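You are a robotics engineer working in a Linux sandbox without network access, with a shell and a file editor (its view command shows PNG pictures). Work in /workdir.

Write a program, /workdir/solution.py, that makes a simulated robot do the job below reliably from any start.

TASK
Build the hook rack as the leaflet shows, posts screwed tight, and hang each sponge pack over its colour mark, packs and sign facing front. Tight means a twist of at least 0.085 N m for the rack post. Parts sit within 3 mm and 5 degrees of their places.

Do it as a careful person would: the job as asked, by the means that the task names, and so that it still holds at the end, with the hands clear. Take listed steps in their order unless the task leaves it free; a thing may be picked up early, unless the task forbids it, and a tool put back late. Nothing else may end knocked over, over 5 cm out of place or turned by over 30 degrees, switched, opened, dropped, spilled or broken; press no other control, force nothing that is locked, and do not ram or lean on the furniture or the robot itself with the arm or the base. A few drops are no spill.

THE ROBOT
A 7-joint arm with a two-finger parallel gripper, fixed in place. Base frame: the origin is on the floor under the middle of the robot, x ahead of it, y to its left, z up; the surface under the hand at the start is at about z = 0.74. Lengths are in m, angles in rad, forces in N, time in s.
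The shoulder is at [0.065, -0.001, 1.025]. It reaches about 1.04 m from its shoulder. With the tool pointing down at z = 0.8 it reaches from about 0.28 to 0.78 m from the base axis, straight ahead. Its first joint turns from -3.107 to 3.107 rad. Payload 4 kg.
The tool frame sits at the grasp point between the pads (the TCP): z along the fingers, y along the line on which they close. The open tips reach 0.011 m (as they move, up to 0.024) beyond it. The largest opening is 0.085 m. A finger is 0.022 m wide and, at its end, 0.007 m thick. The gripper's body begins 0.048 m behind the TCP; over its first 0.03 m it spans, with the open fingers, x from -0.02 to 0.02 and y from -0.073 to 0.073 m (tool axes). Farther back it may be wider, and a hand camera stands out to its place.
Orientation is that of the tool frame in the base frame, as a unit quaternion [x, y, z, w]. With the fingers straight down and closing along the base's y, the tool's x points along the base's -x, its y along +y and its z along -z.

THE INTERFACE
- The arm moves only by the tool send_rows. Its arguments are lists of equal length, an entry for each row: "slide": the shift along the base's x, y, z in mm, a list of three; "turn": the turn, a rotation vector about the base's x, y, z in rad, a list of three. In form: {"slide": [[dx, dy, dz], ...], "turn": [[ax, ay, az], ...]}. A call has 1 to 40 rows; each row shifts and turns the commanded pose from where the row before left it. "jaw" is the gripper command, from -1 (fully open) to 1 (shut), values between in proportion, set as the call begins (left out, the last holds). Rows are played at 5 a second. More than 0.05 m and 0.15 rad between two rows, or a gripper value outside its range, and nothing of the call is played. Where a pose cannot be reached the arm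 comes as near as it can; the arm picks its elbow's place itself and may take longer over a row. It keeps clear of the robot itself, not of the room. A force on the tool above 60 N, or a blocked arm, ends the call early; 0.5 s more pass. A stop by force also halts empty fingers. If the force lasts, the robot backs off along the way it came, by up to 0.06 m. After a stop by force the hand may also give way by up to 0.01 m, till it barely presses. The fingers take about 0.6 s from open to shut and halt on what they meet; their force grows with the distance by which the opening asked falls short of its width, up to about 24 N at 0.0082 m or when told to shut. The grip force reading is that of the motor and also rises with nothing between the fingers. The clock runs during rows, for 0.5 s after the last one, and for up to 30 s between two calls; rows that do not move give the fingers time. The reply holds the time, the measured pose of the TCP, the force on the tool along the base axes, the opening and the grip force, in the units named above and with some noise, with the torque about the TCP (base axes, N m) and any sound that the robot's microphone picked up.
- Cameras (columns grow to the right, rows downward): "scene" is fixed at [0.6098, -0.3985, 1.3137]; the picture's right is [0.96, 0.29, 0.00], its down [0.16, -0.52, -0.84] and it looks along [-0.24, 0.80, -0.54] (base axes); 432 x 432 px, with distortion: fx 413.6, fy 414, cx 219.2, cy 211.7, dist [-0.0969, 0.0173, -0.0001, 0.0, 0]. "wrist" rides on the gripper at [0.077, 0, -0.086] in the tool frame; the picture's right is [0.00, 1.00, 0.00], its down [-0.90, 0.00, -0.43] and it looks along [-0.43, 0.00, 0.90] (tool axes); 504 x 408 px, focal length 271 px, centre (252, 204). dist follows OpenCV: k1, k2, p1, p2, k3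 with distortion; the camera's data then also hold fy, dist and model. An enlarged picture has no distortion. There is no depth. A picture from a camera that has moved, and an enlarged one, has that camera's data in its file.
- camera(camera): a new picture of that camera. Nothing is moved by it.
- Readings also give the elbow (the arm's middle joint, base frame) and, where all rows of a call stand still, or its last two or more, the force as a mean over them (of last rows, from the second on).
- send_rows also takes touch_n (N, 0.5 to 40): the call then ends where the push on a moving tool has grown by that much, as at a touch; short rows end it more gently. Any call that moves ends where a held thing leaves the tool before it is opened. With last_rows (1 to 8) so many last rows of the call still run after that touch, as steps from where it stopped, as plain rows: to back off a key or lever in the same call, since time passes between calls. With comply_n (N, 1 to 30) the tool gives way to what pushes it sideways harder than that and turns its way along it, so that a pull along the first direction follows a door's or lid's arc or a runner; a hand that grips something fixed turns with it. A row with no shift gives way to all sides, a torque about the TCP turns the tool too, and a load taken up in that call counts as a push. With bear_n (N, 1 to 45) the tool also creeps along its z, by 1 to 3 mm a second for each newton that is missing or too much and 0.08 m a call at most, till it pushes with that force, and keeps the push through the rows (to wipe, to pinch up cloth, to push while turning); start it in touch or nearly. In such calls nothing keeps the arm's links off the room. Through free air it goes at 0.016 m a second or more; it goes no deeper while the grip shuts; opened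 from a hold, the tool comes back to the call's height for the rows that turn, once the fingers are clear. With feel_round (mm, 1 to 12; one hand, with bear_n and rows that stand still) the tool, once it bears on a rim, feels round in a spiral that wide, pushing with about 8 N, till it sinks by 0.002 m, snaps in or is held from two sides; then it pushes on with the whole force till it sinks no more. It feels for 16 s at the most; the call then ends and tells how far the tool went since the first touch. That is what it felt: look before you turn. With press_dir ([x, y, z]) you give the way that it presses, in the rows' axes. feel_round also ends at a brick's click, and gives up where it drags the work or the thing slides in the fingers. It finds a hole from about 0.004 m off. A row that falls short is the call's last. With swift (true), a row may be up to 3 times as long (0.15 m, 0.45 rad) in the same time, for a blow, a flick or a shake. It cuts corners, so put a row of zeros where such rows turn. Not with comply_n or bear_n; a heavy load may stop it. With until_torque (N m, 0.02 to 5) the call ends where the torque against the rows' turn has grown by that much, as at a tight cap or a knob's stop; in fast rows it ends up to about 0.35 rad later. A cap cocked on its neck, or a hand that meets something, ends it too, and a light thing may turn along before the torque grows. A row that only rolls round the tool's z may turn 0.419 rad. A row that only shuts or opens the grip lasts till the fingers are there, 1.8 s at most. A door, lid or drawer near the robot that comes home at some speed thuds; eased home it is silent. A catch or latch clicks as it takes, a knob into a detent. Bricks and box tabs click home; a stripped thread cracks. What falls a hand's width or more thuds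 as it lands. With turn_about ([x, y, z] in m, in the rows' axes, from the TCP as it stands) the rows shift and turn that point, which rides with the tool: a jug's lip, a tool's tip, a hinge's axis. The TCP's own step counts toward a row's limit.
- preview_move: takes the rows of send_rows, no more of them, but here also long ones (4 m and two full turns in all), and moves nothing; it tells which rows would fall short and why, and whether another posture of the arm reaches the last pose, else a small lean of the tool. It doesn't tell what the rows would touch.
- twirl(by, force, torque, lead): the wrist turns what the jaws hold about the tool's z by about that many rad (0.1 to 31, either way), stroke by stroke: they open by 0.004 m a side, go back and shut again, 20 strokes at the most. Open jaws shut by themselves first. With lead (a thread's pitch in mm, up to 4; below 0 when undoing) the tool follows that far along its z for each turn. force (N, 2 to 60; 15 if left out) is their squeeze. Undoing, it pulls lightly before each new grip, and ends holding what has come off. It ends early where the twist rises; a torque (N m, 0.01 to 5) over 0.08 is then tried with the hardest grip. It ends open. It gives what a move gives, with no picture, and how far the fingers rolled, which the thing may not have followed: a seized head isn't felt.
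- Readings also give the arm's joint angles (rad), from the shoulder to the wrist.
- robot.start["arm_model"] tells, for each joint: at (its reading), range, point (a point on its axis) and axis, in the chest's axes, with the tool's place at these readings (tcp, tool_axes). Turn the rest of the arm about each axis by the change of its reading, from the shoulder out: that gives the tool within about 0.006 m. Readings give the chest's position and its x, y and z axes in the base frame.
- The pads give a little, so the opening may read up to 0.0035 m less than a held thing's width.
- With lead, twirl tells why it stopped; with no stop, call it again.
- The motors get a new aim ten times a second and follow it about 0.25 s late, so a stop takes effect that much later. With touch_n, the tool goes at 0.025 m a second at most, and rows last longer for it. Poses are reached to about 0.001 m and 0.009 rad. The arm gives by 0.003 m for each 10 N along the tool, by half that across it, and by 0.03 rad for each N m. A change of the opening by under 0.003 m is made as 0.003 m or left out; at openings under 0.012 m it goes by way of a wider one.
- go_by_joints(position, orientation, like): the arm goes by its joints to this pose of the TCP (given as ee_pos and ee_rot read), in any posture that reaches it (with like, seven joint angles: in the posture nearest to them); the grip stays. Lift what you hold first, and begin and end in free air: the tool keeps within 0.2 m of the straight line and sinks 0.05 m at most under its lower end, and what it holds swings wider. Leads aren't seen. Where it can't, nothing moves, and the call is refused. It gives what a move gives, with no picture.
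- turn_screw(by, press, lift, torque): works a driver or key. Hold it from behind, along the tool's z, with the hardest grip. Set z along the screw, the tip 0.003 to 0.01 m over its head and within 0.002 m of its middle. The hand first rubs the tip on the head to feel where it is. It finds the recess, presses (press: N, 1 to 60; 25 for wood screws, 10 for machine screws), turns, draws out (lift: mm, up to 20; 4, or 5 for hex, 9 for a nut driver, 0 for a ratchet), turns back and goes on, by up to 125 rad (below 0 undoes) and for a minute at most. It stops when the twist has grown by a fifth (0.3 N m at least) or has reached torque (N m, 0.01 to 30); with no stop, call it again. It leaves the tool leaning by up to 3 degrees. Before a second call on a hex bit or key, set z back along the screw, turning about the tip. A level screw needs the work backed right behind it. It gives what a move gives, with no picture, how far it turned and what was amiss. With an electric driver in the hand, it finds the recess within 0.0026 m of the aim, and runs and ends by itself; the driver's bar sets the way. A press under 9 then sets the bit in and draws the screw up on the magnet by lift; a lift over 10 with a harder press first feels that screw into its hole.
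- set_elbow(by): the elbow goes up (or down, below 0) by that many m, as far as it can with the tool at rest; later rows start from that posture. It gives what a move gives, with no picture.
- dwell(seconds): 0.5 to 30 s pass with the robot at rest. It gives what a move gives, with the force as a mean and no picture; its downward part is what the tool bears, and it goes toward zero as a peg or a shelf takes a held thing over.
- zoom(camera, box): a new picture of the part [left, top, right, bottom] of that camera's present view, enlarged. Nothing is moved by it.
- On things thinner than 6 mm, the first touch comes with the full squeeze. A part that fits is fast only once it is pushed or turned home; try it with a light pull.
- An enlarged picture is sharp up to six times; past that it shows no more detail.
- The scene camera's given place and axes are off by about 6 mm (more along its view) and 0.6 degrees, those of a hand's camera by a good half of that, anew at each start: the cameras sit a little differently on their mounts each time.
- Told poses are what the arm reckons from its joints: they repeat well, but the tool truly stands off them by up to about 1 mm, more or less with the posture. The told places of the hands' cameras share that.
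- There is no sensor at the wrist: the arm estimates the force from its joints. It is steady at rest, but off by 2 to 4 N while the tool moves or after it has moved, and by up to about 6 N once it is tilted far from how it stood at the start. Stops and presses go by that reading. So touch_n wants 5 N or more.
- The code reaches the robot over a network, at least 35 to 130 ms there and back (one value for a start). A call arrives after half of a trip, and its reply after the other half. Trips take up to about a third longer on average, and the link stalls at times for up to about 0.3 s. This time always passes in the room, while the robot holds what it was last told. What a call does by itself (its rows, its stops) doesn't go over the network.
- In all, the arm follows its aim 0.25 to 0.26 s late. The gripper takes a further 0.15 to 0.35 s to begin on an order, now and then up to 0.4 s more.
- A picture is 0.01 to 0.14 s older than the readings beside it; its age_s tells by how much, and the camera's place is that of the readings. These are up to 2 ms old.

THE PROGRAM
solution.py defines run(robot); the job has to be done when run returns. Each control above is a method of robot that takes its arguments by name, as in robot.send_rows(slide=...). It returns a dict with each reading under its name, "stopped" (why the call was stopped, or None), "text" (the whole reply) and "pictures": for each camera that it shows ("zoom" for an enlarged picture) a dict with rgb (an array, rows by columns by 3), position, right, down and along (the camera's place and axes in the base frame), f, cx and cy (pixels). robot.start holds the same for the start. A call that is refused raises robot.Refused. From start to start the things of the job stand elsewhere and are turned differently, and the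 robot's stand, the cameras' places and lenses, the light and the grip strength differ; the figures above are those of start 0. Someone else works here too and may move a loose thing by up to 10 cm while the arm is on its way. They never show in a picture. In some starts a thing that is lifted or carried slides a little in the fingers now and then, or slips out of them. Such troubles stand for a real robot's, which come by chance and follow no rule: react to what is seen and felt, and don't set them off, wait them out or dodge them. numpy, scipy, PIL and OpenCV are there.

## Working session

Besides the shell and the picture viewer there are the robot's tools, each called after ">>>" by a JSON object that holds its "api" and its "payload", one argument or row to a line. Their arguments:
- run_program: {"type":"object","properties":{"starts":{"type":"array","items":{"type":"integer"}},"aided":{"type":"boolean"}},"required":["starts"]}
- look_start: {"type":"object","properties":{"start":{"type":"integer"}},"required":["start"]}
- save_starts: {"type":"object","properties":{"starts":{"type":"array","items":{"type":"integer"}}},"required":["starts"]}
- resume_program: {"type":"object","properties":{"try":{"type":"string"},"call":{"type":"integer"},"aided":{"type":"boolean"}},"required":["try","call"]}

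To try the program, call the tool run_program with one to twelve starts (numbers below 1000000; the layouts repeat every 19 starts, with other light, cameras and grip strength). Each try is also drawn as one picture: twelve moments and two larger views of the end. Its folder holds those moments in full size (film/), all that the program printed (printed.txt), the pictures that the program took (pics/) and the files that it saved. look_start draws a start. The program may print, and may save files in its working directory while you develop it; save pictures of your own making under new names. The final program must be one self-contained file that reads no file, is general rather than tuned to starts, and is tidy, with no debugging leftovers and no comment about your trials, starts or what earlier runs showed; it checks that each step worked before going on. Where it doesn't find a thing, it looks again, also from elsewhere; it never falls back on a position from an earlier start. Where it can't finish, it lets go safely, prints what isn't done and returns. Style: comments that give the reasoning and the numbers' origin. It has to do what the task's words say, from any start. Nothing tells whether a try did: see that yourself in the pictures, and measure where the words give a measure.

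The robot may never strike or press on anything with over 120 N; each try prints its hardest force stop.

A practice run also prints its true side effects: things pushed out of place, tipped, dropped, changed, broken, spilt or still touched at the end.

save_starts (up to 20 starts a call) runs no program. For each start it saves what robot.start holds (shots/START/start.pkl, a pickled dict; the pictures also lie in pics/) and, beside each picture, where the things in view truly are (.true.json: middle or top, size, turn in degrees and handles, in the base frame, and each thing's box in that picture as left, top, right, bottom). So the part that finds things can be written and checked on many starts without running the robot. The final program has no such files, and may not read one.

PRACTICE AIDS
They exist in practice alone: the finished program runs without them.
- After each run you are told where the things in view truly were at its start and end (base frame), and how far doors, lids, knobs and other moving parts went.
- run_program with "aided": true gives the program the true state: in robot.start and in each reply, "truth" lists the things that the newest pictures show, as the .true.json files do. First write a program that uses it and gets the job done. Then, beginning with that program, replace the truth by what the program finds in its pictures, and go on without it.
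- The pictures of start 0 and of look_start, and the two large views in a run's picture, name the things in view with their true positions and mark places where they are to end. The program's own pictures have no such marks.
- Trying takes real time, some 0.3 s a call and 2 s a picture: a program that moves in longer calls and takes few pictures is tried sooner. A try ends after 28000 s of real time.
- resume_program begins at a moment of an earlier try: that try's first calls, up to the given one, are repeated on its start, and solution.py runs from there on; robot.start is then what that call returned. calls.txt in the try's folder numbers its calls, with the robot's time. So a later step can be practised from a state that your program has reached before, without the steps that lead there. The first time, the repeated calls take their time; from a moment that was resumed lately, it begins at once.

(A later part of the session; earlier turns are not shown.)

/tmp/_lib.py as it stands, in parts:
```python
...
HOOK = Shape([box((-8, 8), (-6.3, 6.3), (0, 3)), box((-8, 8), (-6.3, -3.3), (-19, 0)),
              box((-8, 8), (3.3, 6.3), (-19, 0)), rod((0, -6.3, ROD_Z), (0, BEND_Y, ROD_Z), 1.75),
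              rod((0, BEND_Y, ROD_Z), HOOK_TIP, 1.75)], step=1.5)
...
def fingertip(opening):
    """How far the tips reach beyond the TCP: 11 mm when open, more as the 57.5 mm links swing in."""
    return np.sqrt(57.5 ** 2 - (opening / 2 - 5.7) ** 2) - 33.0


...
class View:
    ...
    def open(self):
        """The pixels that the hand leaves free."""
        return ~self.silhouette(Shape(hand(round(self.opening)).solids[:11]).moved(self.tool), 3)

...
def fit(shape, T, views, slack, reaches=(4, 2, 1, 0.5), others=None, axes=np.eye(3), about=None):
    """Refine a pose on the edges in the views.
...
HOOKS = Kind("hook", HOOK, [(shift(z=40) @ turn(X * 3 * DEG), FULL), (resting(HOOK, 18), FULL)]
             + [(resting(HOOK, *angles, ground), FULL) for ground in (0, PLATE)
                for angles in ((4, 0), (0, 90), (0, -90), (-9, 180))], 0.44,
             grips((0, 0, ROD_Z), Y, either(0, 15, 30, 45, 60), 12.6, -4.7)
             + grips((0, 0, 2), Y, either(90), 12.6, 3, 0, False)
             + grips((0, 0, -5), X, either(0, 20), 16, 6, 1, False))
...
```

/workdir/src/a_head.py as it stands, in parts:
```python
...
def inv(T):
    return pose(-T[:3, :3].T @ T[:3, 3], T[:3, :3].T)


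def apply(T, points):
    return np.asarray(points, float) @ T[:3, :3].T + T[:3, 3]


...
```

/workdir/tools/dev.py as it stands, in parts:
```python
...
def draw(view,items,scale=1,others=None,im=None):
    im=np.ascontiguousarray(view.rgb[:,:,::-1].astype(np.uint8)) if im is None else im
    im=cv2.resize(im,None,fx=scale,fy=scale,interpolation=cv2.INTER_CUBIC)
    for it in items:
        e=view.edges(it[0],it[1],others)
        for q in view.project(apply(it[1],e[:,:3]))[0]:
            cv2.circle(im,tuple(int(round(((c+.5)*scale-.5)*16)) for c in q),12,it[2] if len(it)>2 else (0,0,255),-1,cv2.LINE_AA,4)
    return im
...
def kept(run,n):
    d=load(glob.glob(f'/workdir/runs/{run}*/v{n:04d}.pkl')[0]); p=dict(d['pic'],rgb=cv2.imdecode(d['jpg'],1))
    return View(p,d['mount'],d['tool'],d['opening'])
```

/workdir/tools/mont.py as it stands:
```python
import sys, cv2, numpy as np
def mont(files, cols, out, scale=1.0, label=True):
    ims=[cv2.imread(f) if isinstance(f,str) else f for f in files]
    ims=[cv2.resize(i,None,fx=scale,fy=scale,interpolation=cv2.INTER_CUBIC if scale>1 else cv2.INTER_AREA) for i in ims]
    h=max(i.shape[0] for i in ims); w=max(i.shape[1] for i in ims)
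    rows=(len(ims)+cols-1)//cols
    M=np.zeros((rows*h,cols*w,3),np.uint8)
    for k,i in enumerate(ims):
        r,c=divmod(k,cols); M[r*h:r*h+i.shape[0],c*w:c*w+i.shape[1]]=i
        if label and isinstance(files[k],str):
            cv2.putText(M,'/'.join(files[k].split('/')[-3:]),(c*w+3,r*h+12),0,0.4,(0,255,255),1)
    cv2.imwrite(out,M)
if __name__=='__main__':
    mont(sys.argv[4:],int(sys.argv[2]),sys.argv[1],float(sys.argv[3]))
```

>>> {"api": "resume_program", "payload": {
  "try": "008_start0",
  "call": 141,
  "aided": true
}}

```text
start 0: the program ran to its end; ended at 716 s after 112 calls; force stops 0; side effects: hr pack pink is still touched; picture: runs/010_start0/film.png
truly, at the start (base frame, m): hook rack base middle [0.454, 0.356, 0.751], turned -54.0 degrees; notched bar middle [0.325, 0.207, 0.749], turned -48.0 degrees; saddle hook middle [0.518, 0.135, 0.771], turned -49.0 degrees; saddle hook middle [0.547, 0.101, 0.771], turned -49.0 degrees; saddle hook middle [0.576, 0.067, 0.771], turned -49.0 degrees; pink sponge pack middle [0.285, 0.487, 0.785], turned -48.0 degrees; orange sponge pack middle [0.426, 0.595, 0.785], turned -80.0 degrees; purple sponge pack middle [0.184, 0.34, 0.785], turned -29.0 degrees; hook rack sign middle [0.375, 0.274, 0.766], turned -41.0 degrees; rack post middle [0.63, 0.217, 0.75], turned -93.0 degrees; rack post middle [0.666, 0.153, 0.818], turned 148.0 degrees; face powder box middle [0.039, 0.52, 0.752], turned -45.0 degrees; address label middle [0.214, 0.653, 0.815], turned -45.0 degrees; mascara box middle [0.106, 0.601, 0.751], turned -45.0 degrees; label feeder middle [0.259, 0.697, 0.777], turned -45.0 degrees; brown carton right bottom flap middle [-0.048, 0.638, 0.744],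 turned to -0.0 degrees (shut 90.0, open 0.0)
truly, at the end (base frame, m): hook rack base middle [0.455, 0.356, 0.751], turned -54.0 degrees; notched bar middle [0.483, 0.377, 0.881], turned -54.0 degrees; saddle hook middle [0.501, 0.303, 0.877], turned -54.0 degrees; saddle hook middle [0.46, 0.359, 0.877], turned -54.0 degrees; saddle hook middle [0.418, 0.416, 0.877], turned -54.0 degrees; pink sponge pack middle [0.286, 0.487, 0.82], turned -49.0 degrees; orange sponge pack middle [0.426, 0.595, 0.785], turned -80.0 degrees; purple sponge pack middle [0.184, 0.34, 0.785], turned -29.0 degrees; hook rack sign middle [0.375, 0.274, 0.766], turned -41.0 degrees; rack post middle [0.556, 0.276, 0.831], turned -145.0 degrees; rack post middle [0.41, 0.478, 0.831], turned -173.0 degrees; label feeder middle [0.259, 0.697, 0.777], turned -45.0 degrees; mascara box middle [0.106, 0.601, 0.751], turned -45.0 degrees; face powder box middle [0.039, 0.52, 0.752], turned -45.0 degrees; brown carton right top flap middle [0.062, 0.748, 0.744], turned to -0.0 degrees (shut 90.0, open 0.0); brown carton right wall middle [0.007, 0.693, 0.744], turned to 2.0 degrees (shut 90.0, open 0.0)
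truly, parts that move: brown carton right bottom flap turns from 90 (shut) to 0 (open) degrees: -0 at the start, -0 to -0 on the way, -0 at the end; brown carton right top flap turns from 90 (shut) to 0 (open) degrees: -0 at the start, -0 to -0 on the way, -0 at the end; brown carton back bottom flap turns from 90 (shut) to 0 (open) degrees: 0 at the start, 0 to 0 on the way, 0 at the end; brown carton right wall turns from 90 (shut) to 0 (open) degrees: 2 at the start, 2 to 2 on the way, 2 at the end
left pack no clear way for the hand
lot); break
    ~~~~~~~~~~~^^^^^^
  File "solution.py", line 1343, in install
    self.travel(route[0] @ inv(self.hold))
    ~~~~~~~~~~~^^^^^^^^^^^^^^^^^^^^^^^^^^^
  File "solution.py", line 1080, in travel
    raise Trouble("no clear way for the hand")
<run_path>.Trouble: no clear way for the hand
```

```bash
cd /workdir; cut -c1-200 runs/010_start0/log.txt
```

```text
[144] flipped [1.426, 0.892, 1.833, 1.805, 2.04, -1.534, -1.927]
[158] stock [('sign', [375.0, 274.0, 764.0], 0.69), ('pack', [426.0, 595.0, 784.0], 0.66), ('pack', [285.0, 488.0, 784.0], 0.61), ('pack', [183.0, 341.0, 783.0], 0.61), ('hook', [548.0, 102.0, 769.0],
[158] SNAP 3 time 557.0
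[164] close left hook [598.   86.3 778.7] yaw -49.2 z[-0.04 -0.04  1.  ] 0.62 [-0.5  -0.08 -0.44] 
[164] plan hook True 0.55 (12.6, 28.6, array([ 0.,  0., -1.]), array([534.89,  -0.06,   0.77,  -0.95]), array([606.6 ,  -0.  ,   1.17,  -1.79]))
[167] hover 15 [598.2  86.4 778.7] yaw -49.2 z[-0.04 -0.04  1.  ] 0.66
[169] hover 0 [598.2  86.4 778.7] yaw -49.2 z[-0.04 -0.04  1.  ] 0.6
[171] closed 12.8 23.8 [-0.2  1.6 -1.3]
[172] lifted 12.8 24.3 [-0.5  0.2 -1.9]
[174] hold [-0.24 -0.19 -0.79] [-0.22  2.04  0.13] 0.65
[176] rack [ 0.47  1.07 -0.14] -0.05778943796977594 0.69
[176] MARK before insert left hook
[177] short 0.5195187511794938 [-0.5  0.9  0.3] 595.5
[185] placed left hook [-0.05 -0.69 -0.67] [ 3.05  0.23 -0.12] 0.75 608.8
[185] SNAP 4 time 608.8
[191] close middle hook [569.1 120.7 778.2] yaw -49.0 z[-0.04 -0.04  1.  ] 0.57 [-0.11  0.05 -0.77] 
[191] plan hook True 0.54 (12.6, 28.6, array([ 0.,  0., -1.]), array([514.29,  -0.05,   0.72,  -1.03]), array([596.17,  -0.  ,   1.15,  -1.67]))
[194] hover 15 [569.  121.2 778.3] yaw -48.7 z[-0.04 -0.04  1.  ] 0.69
[196] hover 0 [569.  121.2 778.3] yaw -48.6 z[-0.04 -0.04  1.  ] 0.62
[198] closed 12.8 23.2 [-1.5  0.  -1.2]
[199] lifted 12.8 23.6 [ 0.7  0.4 -1.6]
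[201] hold [ 0.53 -0.22  2.73] [-0.03  1.27  0.18] 0.68
[203] rack [ 0.22  0.44 -0.28] -0.09522971474359286 0.69
[203] MARK before insert middle hook
[204] short 0.528046673178673 [-0.3 -0.1 -0.2] 641.3
[212] placed middle hook [ 0.45 -0.43 -0.82] [2.95 0.17 0.02] 0.76 653.9
[212] SNAP 5 time 653.9
[218] close right hook [540.  155.2 778.4] yaw -48.7 z[-0.03 -0.05  1.  ] 0.63 [ 0.06  0.33 -0.42] 
[218] plan hook True 0.53 (12.6, 28.6, array([ 0.,  0., -1.]), array([496.49,  -0.06,   0.69,  -1.1 ]), array([593.87,  -0.  ,   1.14,  -1.54]))
[221] hover 15 [540.5 155.4 778.4] yaw -48.4 z[-0.03 -0.05  1.  ] 0.68
[223] hover 0 [540.3 155.7 778.5] yaw -48.4 z[-0.03 -0.05  1.  ] 0.62
[225] closed 12.8 23.5 [-1.2 -0.9 -1.2]
[226] lifted 12.8 24.0 [-1.7 -0.1 -1.3]
[228] hold [ 0.73 -0.08 -0.69] [-0.29  0.34  0.07] 0.67
[230] rack [ 0.3   0.62 -0.28] -0.10628212748979696 0.72
[230] MARK before insert right hook
[231] short 0.4389959470196192 [ 0.1 -0.9 -0.8] 684.1
[239] placed right hook [ 0.02 -0.58 -0.9 ] [2.87 0.01 0.05] 0.74 696.3
[239] SNAP 6 time 696.3
[245] close left pack [285.3 487.5 738.8] yaw 132.3 z[-0. -0.  1.] 0.73 [-0.04 -0.53 -0.05] 
[245] plan pack True 0.13 (44, 60, array([ 0.,  0., -1.]), array([543.01,   0.  ,   0.84,  -0.4 ]), array([561.91,  -0.  ,   0.99,  -0.23]))
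[248] hover 15 [286.7 487.5 738.7] yaw -48.7 z[-0. -0.  1.] 0.68
[250] hover 0 [286.6 487.3 738.6] yaw -48.8 z[-0. -0.  1.] 0.69
[252] closed 43.6 7.4 [-0.6 -1.3  1. ]
[253] lifted 43.6 6.8 [-0.6 -0.4 -0.6]
[253] TROUBLE no clear way for the hand
[253] Traceback (most recent call last):
  File "solution.py", line 1432, in run
    job.install(slot); break
    ~~~~~~~~~~~^^^^^^
  File "solution.py", line 1343, in install
    self.travel(route[0] @ inv(self.hold))
    ~~~~~~~~~~~^^^^^^^^^^^^^^^^^^^^^^^^^^^
  File "solution.py", line 1080, in travel
    raise Trouble("no clear way for the hand")
<run_path>.Trouble: no clear way for the hand
```

```bash
cd /workdir && cat > /tmp/m.py <<'E'
exec(open('/workdir/tools/dev.py').read())
g=[g for g in HOOKS.grips if abs(g.tool[2,2]+1)<1e-6 and g.fits and g.tool[0,0]<0][0]
ims=[]
for n in (174,201):
    v=kept('010_start0',n)
    for gg in [g for g in HOOKS.grips if abs(g.tool[2,2]+1)<1e-6 and g.fits and g.gap>25]:
        T0=v.tool@inv(gg.tool); pads_=apply(v.tool,(0,0,fingertip(v.opening)-8))
        T,s=fit(HOOK,T0,[v],(3,.2,3,.5,4,.5),(3,1.5,.7,.4),None,v.tool[:3,:3],pads_)
        T2,s2=fit(HOOK,T0,[v],(3,.2,3,.5,4,.5),(1.5,.7,.4),None,v.tool[:3,:3],pads_)
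        if s>.5:
            print(n,(inv(v.tool)@T@gg.tool)[:3,3],s,(inv(v.tool)@T2@gg.tool)[:3,3],s2); ims.append(draw(v,[(HOOK,T),(HOOK,T0,(0,255,0))],1.2))
ims+=[draw(kept('010_start0',n),[],1.2) for n in (203,250)]
mont(ims,2,'view/a.png',1)
E
python3 /tmp/m.py
```

```text
174 [-0.42 -0.01  0.06] 0.6070829114584737 [ 0.14 -0.01 -0.07] 0.606160110647464
174 [ 0.07 -0.1  -0.67] 0.637021729946363 [ 1.01 -0.08 -0.97] 0.6671982063353136
201 [ 1.43 -0.02  1.9 ] 0.6299514205630903 [ 1.13 -0.01 -0.84] 0.49307317666202616
201 [ 0.99 -0.09  2.55] 0.6819930197914641 [-0.33  0.01  1.87] 0.407766791869033
```

View /workdir/view/a.png

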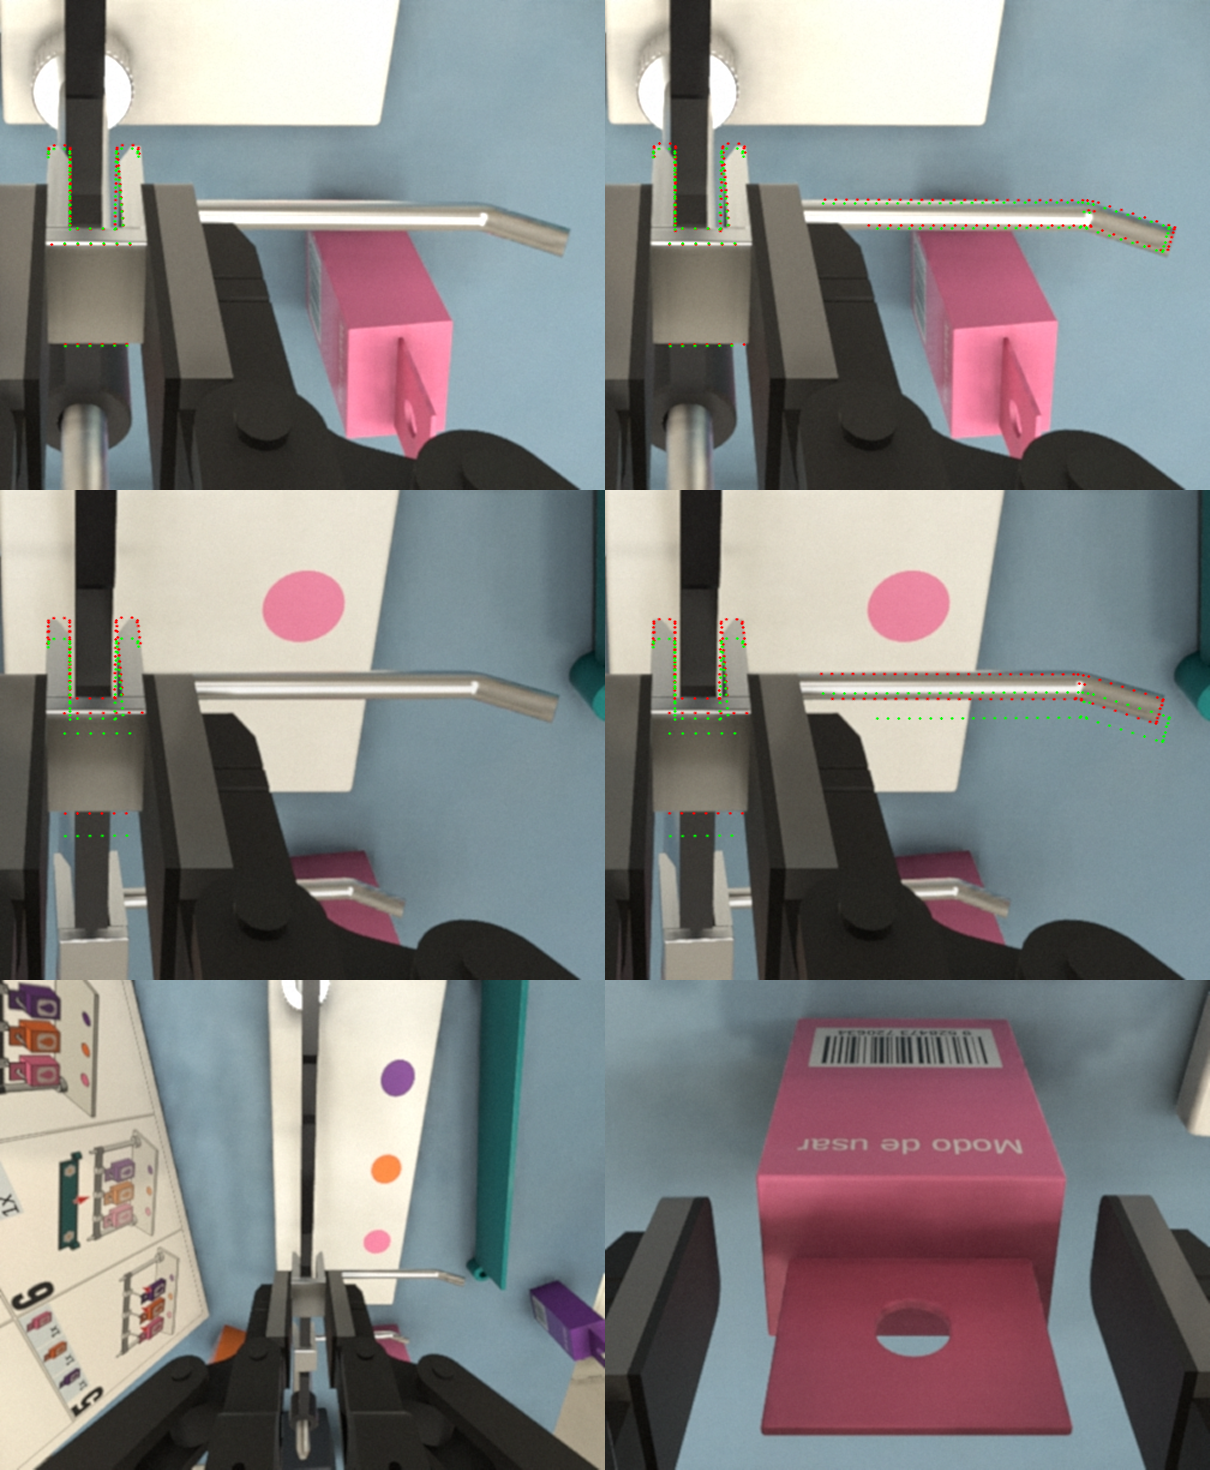

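```bash
cd /workdir && ls -la . src tools runs && wc -l src/*.py && cat src/a_head.py src/b_shape.py src/c_models.py
```

```text
.:
total 304
drwxr-xr-x  9 agent agent   4096 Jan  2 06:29 .
drwxr-xr-x 22 root  root    4096 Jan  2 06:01 ..
-rw-r--r--  1 agent agent    256 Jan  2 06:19 cal0.npy
-rw-r--r--  1 agent agent    248 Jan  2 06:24 cal17.npy
drwxr-xr-x  2 agent agent   4096 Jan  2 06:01 pics
drwxr-xr-x 20 agent agent   4096 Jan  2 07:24 runs
drwxr-xr-x 21 agent agent   4096 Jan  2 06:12 shots
-rw-r--r--  1 agent agent 263468 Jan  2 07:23 solution.py
drwxr-xr-x  2 agent agent   4096 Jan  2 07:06 src
drwxr-xr-x  3 agent agent   4096 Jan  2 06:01 start0
drwxr-xr-x  2 agent agent   4096 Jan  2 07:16 tools
drwxr-xr-x  2 agent agent   4096 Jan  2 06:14 view

runs:
total 80
drwxr-xr-x 20 agent agent 4096 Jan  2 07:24 .
drwxr-xr-x  9 agent agent 4096 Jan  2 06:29 ..
drwxr-xr-x  4 agent agent 4096 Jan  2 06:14 002_start0
drwxr-xr-x  4 agent agent 4096 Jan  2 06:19 003_start0
drwxr-xr-x  4 agent agent 4096 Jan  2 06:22 004_start17
drwxr-xr-x  4 agent agent 4096 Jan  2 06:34 005_start14
drwxr-xr-x  4 agent agent 4096 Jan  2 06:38 006_start0
drwxr-xr-x  4 agent agent 4096 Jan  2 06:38 006_start1
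drwxr-xr-x  4 agent agent 4096 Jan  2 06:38 006_start14
drwxr-xr-x  4 agent agent 4096 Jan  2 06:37 006_start16
drwxr-xr-x  4 agent agent 4096 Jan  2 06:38 006_start17
drwxr-xr-x  4 agent agent 4096 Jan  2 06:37 006_start18
drwxr-xr-x  4 agent agent 4096 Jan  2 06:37 006_start3
drwxr-xr-x  4 agent agent 4096 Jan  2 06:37 006_start5
drwxr-xr-x  4 agent agent 4096 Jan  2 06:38 006_start6
drwxr-xr-x  4 agent agent 4096 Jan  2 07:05 007_start5
drwxr-xr-x  4 agent agent 4096 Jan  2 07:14 008_start0
drwxr-xr-x  4 agent agent 4096 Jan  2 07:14 008_start5
drwxr-xr-x  4 agent agent 4096 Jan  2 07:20 009_start0
drwxr-xr-x  4 agent agent 4096 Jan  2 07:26 010_start0

src:
total 92
drwxr-xr-x 2 agent agent  4096 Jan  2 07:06 .
drwxr-xr-x 9 agent agent  4096 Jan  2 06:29 ..
-rw-r--r-- 1 agent agent  2245 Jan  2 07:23 a_head.py
-rw-r--r-- 1 agent agent  6321 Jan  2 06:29 b_shape.py
-rw-r--r-- 1 agent agent  4015 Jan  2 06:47 c_models.py
-rw-r--r-- 1 agent agent  7761 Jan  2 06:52 d_vision.py
-rw-r--r-- 1 agent agent 10528 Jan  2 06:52 e_find.py
-rw-r--r-- 1 agent agent  7687 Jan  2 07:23 f_arm.py
-rw-r--r-- 1 agent agent 11311 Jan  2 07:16 g_scene.py
-rw-r--r-- 1 agent agent 20335 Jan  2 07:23 h_job.py
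-rw-r--r-- 1 agent agent  2151 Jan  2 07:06 y_debug.py
-rw-r--r-- 1 agent agent   879 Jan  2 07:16 z_run.py

tools:
total 68
drwxr-xr-x 2 agent agent 4096 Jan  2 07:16 .
drwxr-xr-x 9 agent agent 4096 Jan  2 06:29 ..
-rwxr-xr-x 1 agent agent  140 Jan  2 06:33 build.sh
-rw-r--r-- 1 agent agent 3038 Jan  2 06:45 cal.pkl
-rw-r--r-- 1 agent agent 2626 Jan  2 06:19 cal0.py
-rw-r--r-- 1 agent agent  783 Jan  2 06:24 cal1.py
-rw-r--r-- 1 agent agent 1513 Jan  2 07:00 dev.py
-rw-r--r-- 1 agent agent 1448 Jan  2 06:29 dims.py
-rw-r--r-- 1 agent agent 2631 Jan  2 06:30 dims2.py
-rw-r--r-- 1 agent agent 4623 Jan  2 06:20 explib.py
-rw-r--r-- 1 agent agent 1143 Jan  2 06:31 handv.py
-rw-r--r-- 1 agent agent 2103 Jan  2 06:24 meas.py
-rw-r--r-- 1 agent agent 1194 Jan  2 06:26 meas2.py
-rw-r--r-- 1 agent agent  776 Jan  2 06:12 mont.py
-rw-r--r-- 1 agent agent 1286 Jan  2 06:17 rect0.py
-rw-r--r-- 1 agent agent  378 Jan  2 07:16 resume.sh
   85 src/a_head.py
  135 src/b_shape.py
   76 src/c_models.py
  155 src/d_vision.py
  178 src/e_find.py
  147 src/f_arm.py
  221 src/g_scene.py
  379 src/h_job.py
   39 src/y_debug.py
   24 src/z_run.py
 1439 total
"""Build the hook rack: posts, notched bar, hooks, sponge packs, sign.

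The wrist camera is first calibrated on the rack's base. The parts are then found by matching
models of their edges to its pictures. Each part is measured closely before it is gripped, once
more in the fingers before it is fitted, and again after it has been let go.

Lengths are in mm and angles in rad unless a name or a comment says otherwise. A pose is a
4 x 4 matrix in the robot's base frame.
"""
import itertools
from functools import cached_property, lru_cache

import cv2
import numpy as np
from scipy.spatial.transform import Rotation

X, Y, Z = np.eye(3)
DEG = np.pi / 180
TABLE = 740.0  # height of the work surface, as given with the robot


class Trouble(Exception):
    """A step didn't work out. The caller looks afresh and tries again."""


# ---------------------------------------------------------------- poses

def unit(v):
    return v / np.maximum(np.linalg.norm(v, axis=-1, keepdims=True), 1e-9)


def cross(a, b):
    """As np.cross, which is slow for single vectors."""
    return np.array([a[1] * b[2] - a[2] * b[1], a[2] * b[0] - a[0] * b[2], a[0] * b[1] - a[1] * b[0]])


def pose(place=(0, 0, 0), axes=np.eye(3)):
    T = np.eye(4)
    T[:3, :3], T[:3, 3] = axes, place
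    return T


def shift(x=0.0, y=0.0, z=0.0):
    return pose((x, y, z))


def turn(vector, about=(0, 0, 0)):
    """The rotation by a rotation vector about a point."""
    R = cv2.Rodrigues(np.asarray(vector, float))[0]
    return pose(about - R @ about, R)


def rotvec(T):
    return Rotation.from_matrix(T[:3, :3]).as_rotvec()


def inv(T):
    return pose(-T[:3, :3].T @ T[:3, 3], T[:3, :3].T)


def apply(T, points):
    return np.asarray(points, float) @ T[:3, :3].T + T[:3, 3]


def frame(z, y):
    """Axes (as columns) with the given z, and with y as near to the given one as can be."""
    x = unit(np.cross(y, z))
    return np.column_stack([x, np.cross(unit(z), x), unit(z)])


def heading(angle):
    return np.array([np.cos(angle), np.sin(angle), 0.0])


def bearing(v):
    return np.arctan2(v[1], v[0])


def wrap(angle):
    return (angle + np.pi) % (2 * np.pi) - np.pi


def angle_between(a, b):
    return np.arccos(np.clip(unit(a) @ unit(b), -1, 1))


# ---------------------------------------------------------------- shapes

def box(xs, ys, zs):
    """A solid between the given limits: its pose, its half sizes, and whether it is round."""
    limits = np.sort(np.array([xs, ys, zs], float))
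    return pose(limits.mean(1)), np.diff(limits)[:, 0] / 2, False


def rod(a, b, radius):
    """A cylinder from a to b. With a pair for the radius it is a beam of those half sizes."""
    a, b = np.array(a, float), np.array(b, float)
    along = unit(b - a)
    axes = frame(along, np.cross(along, X) if abs(along[0]) < 0.9 else Y)
    half = [*np.broadcast_to(radius, 2), np.linalg.norm(b - a) / 2]
    return pose((a + b) / 2, axes), np.array(half), np.isscalar(radius)


def line(*corners, step=2.5):
    """Samples of a chain of straight edges, as rows of place and direction."""
    rows = []
    for a, b in zip(np.array(corners, float), np.array(corners[1:], float)):
        n = max(1, round(np.linalg.norm(b - a) / step))
        rows += [[*(a + (b - a) * (i + 0.5) / n), *unit(b - a)] for i in range(n)]
    return np.array(rows)


def circle(middle, radius, axis=Z, step=1.5):
    u, v, _ = frame(axis, Y if abs(axis[1]) < 0.9 else X).T
    a = np.linspace(0, 2 * np.pi, max(8, round(2 * np.pi * radius / step)), endpoint=False)[:, None]
    return np.hstack([middle + radius * (np.cos(a) * u + np.sin(a) * v),
                      np.cos(a) * v - np.sin(a) * u])


class Shape:
    """A union of boxes and cylinders, with further edges (holes, print) drawn on it."""

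    def __init__(self, solids, drawn=(), step=2.5):
        self.solids, self.drawn, self.step = list(solids), list(drawn), step
        self.axes = np.array([s[0][:3, :3] for s in solids])
        self.middle = np.array([s[0][:3, 3] for s in solids])
        self.half = np.array([s[1] for s in solids])[:, None]
        self.round = np.array([s[2] for s in solids])[:, None]

    def moved(self, T):
        return Shape([(T @ P, half, is_round) for P, half, is_round in self.solids])

    def __add__(self, other):
        return Shape(self.solids + other.solids)

    def local(self, points):
        return (points - self.middle[:, None]) @ self.axes

    def distance(self, points):
        """How far each point lies outside the shape (below 0: inside)."""
        p = np.abs(self.local(points))
        radial = np.hypot(p[..., 0], p[..., 1])
        p[..., 0] = np.where(self.round, radial, p[..., 0])
        p[..., 1] *= ~self.round
        p -= self.half
        outside = np.maximum(p, 0)
        deepest = np.maximum(np.maximum(p[..., 0], p[..., 1]), p[..., 2])
        return (np.sqrt(np.einsum("...i,...i", outside, outside)) + np.minimum(deepest, 0)).min(0)

    def hides(self, points, eye, grow):
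        """Which points the shape, grown by that much, hides from the eye."""
        p = self.local(points)
        d = self.local(eye[None]) - p + 1e-9
        half = np.maximum(self.half + grow, 0.05)
        a, b = (-half - p) / d, (half - p) / d
        enter, leave = np.minimum(a, b).max(-1), np.maximum(a, b).min(-1)
        dd, pd = (d[..., :2] ** 2).sum(-1), (p[..., :2] * d[..., :2]).sum(-1)
        root = pd ** 2 - dd * ((p[..., :2] ** 2).sum(-1) - half[..., 0] ** 2)
        width = np.sqrt(np.maximum(root, 0))
        enter = np.where(self.round, np.maximum(enter, (-pd - width) / dd), enter)
        leave = np.where(self.round, np.minimum(leave, (-pd + width) / dd), leave)
        return (np.maximum(enter, 0) < np.minimum(leave, 1)).any(0)

    @cached_property
    def corners(self):
        signs = np.array(list(itertools.product((-1, 1), repeat=3)))
        ring = np.array([[*heading(a)[:2], z] for a in np.arange(12) * np.pi / 6 for z in (-1, 1)])
        return np.vstack([apply(P, half * (ring if is_round else signs))
                          for P, half, is_round in self.solids])

    @cached_property
    def cloud(self):
        """Points over the surface, close enough that no finger fits between them."""
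        clouds = []
        for P, half, is_round in self.solids:
            ticks = [np.linspace(-h, h, 2 + int(h / max(self.step, 2))) for h in half]
            p = np.stack(np.meshgrid(*ticks), -1).reshape(-1, 3)
            p = p[(np.abs(p) >= half - 1e-6).any(1)]
            if is_round:
                p[:, :2] *= half[0] / np.maximum(np.hypot(p[:, :1], p[:, 1:2]), half[0])
            clouds.append(apply(P, p))
        return np.vstack(clouds)

    @cached_property
    def creases(self):
        """The edges that don't depend on the viewpoint."""
        rows = []
        for P, half, is_round in self.solids:
            if is_round:
                rows += [circle(apply(P, side * half * Z), half[0], P[:3, 2]) for side in (-1, 1)]
                continue
            for k, a, b in itertools.product(range(3), (-1, 1), (-1, 1)):
                ends = np.roll([[-1, a, b], [1, a, b]], k, axis=1) * half
                rows.append(line(*apply(P, ends), step=self.step))
        edges = np.vstack(rows)
        # Of eight points round a true edge two or six are inside; round a flat seam four are.
        u = unit(np.cross(edges[:, 3:], [0.31, 0.57, 0.76]))
        v = np.cross(edges[:, 3:], u)
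        inside = sum(self.distance(edges[:, :3] + 0.2 * (np.cos(a) * u + np.sin(a) * v)) < 0
                     for a in np.arange(8) * np.pi / 4)
        return np.vstack([edges[(inside != 4) & (inside != 8)], *self.drawn])

    @cached_property
    def spines(self):
        """Samples along the cylinders' axes, as rows of place, direction and radius."""
        rows = [np.zeros((0, 7))]
        for P, half, is_round in self.solids:
            if is_round:
                axis = line(*apply(P, [-half * Z, half * Z]), step=min(self.step, 2.5))
                rows.append(np.column_stack([axis, np.full(len(axis), half[0])]))
        return np.vstack(rows)

    def edges(self, eye):
        """The edges that show from a point, with the cylinders' outlines."""
        place, along, radius = self.spines[:, :3], self.spines[:, 3:6], self.spines[:, 6:]
        aside = unit(np.cross(along, place - eye)) * radius
        edges = np.vstack([self.creases, np.hstack([place + aside, along]),
                           np.hstack([place - aside, along])])
        return edges[~self.hides(edges[:, :3], eye, -0.2)]


# ---------------------------------------------------------------- the parts and the hand
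# Sizes were measured in rectified close-ups. Each part's frame has z up and y to the back, as
# the part sits in the finished rack, and its origin in the middle of the face that it rests on.

PLATE = 12.0                        # thickness of the base
STUDS = ((-125, 35), (125, 35))     # M8, 10 mm high
MARKS = (-70, 0, 70)                # x of the colour marks, and of the notches above them
MARK_Y, MARK_RADIUS = -35, 12.9
SHOULDER, POST_HEIGHT = 120.0, 157.0
BAR_HEIGHT, NOTCH_FLOOR = 18.0, 15.0
ROD_Z, BEND_Y, HOOK_TIP = -13.9, -54.3, (0, -63.1, -8.1)
HOLE_Z = 74.0                       # the 10 mm hole in a pack's tab


def rings(height):
    solids = [rod((x, 0, 0), (x, 0, height), 8.7) for x, _ in STUDS]
    return solids, [circle((x, 0, z), 4.5, step=1) for x, _ in STUDS for z in (0, height)]


def bar_shape():
    solids, drawn = rings(BAR_HEIGHT)
    solids.append(box((-117, 117), (-3, 3), (0, NOTCH_FLOOR)))
    limits = [-117, *[x + side * 11.7 for x in MARKS for side in (-1, 1)], 117]
    solids += [box(xs, (-3, 3), (NOTCH_FLOOR, BAR_HEIGHT)) for xs in zip(limits[::2], limits[1::2])]
    drawn += [line((x + side * 8.6, -3, NOTCH_FLOOR), (x + side * 8.6, 3, NOTCH_FLOOR), step=1)
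              for x in MARKS for side in (-1, 1)]
    return Shape(solids, drawn, step=3)


BASE = Shape([box((-145, 145), (-60, 60), (0, PLATE))]
             + [rod((x, y, PLATE), (x, y, PLATE + 9), 3.9) for x, y in STUDS],
             [circle((x, MARK_Y, PLATE + 0.2), MARK_RADIUS, step=2) for x in MARKS], step=6)
POST = Shape([rod((0, 0, 0), (0, 0, 14), 15), rod((0, 0, 14), (0, 0, SHOULDER), 7),
              rod((0, 0, SHOULDER), (0, 0, 153), 4), rod((0, 0, 153), (0, 0, POST_HEIGHT), 2.5)])
BAR = bar_shape()
SIGN = Shape(rings(18)[0] + [box((-117.7, 117.7), (-2, 2), (4, 51.8))], rings(18)[1], step=4)
HOOK = Shape([box((-8, 8), (-6.3, 6.3), (0, 3)), box((-8, 8), (-6.3, -3.3), (-19, 0)),
              box((-8, 8), (3.3, 6.3), (-19, 0)), rod((0, -6.3, ROD_Z), (0, BEND_Y, ROD_Z), 1.75),
              rod((0, BEND_Y, ROD_Z), HOOK_TIP, 1.75)], step=1.5)
PACK = Shape([box((-22, 22), (-15, 15), (0, 60)), box((-18, 18), (-0.75, 0.75), (60, 90))],
             [circle((0, y, HOLE_Z), 5, Y, step=1.2) for y in (-0.75, 0.75)])
HOLDER = Shape([box((-65, 65), (-35, 20), (0, 12)), box((-65, 65), (-3, 3), (12, 40))], step=4)
LEAFLET = Shape([rod((0, 0, 0), (0, 192, 265), (210, 1))], step=6)
LEAFLET_FOOT = Shape([rod((0, 0, 0), (0, 58, 80), (210, 1))], step=6)  # what pictures of the table show of it


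def fingertip(opening):
    """How far the tips reach beyond the TCP: 11 mm when open, more as the 57.5 mm links swing in."""
    return np.sqrt(57.5 ** 2 - (opening / 2 - 5.7) ** 2) - 33.0


def pads(opening):
    tip = fingertip(opening)
    return [box((-11, 11), (side * opening / 2, side * (opening / 2 + 7)), (tip - 37.5, tip))
            for side in (-1, 1)]


@lru_cache(None)
def hand(opening):
    """The gripper, its cameras and the wrist in the tool frame, sized from scene pictures."""
    tip, y = fingertip(opening), opening / 2
    solids = pads(opening)
    for s in (-1, 1):
        solids += [box((-7, 7), (s * y, s * (y + 13)), (tip - 37.5, tip - 8)),
                   rod((0, s * (y + 8), tip - 40), (0, s * (y + 25), tip - 52), (14, 7)),
                   rod((0, s * (y + 7.5), tip - 45), (0, s * 13, -77), (20, 6.5)),
                   rod((0, s * (y + 25), tip - 52), (0, s * (54 + y / 4), -68 - y / 2), (14, 8))]
    return Shape(solids + [box((-20, 20), (-38, 38), (-80, -48)),
                           box((-20, 20), (-60, 60), (-98, -70)),
                           rod((0, 0, -90), (0, 0, -200), 39),
                           rod((0, 0, -200), (0, 0, -360), 46),
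                           box((-56, -30), (-16, 16), (-120, -82)),
                           box((35, 98), (-18, 18), (-125, -82)),
                           box((35, 75), (-46, 46), (-165, -138))])
```

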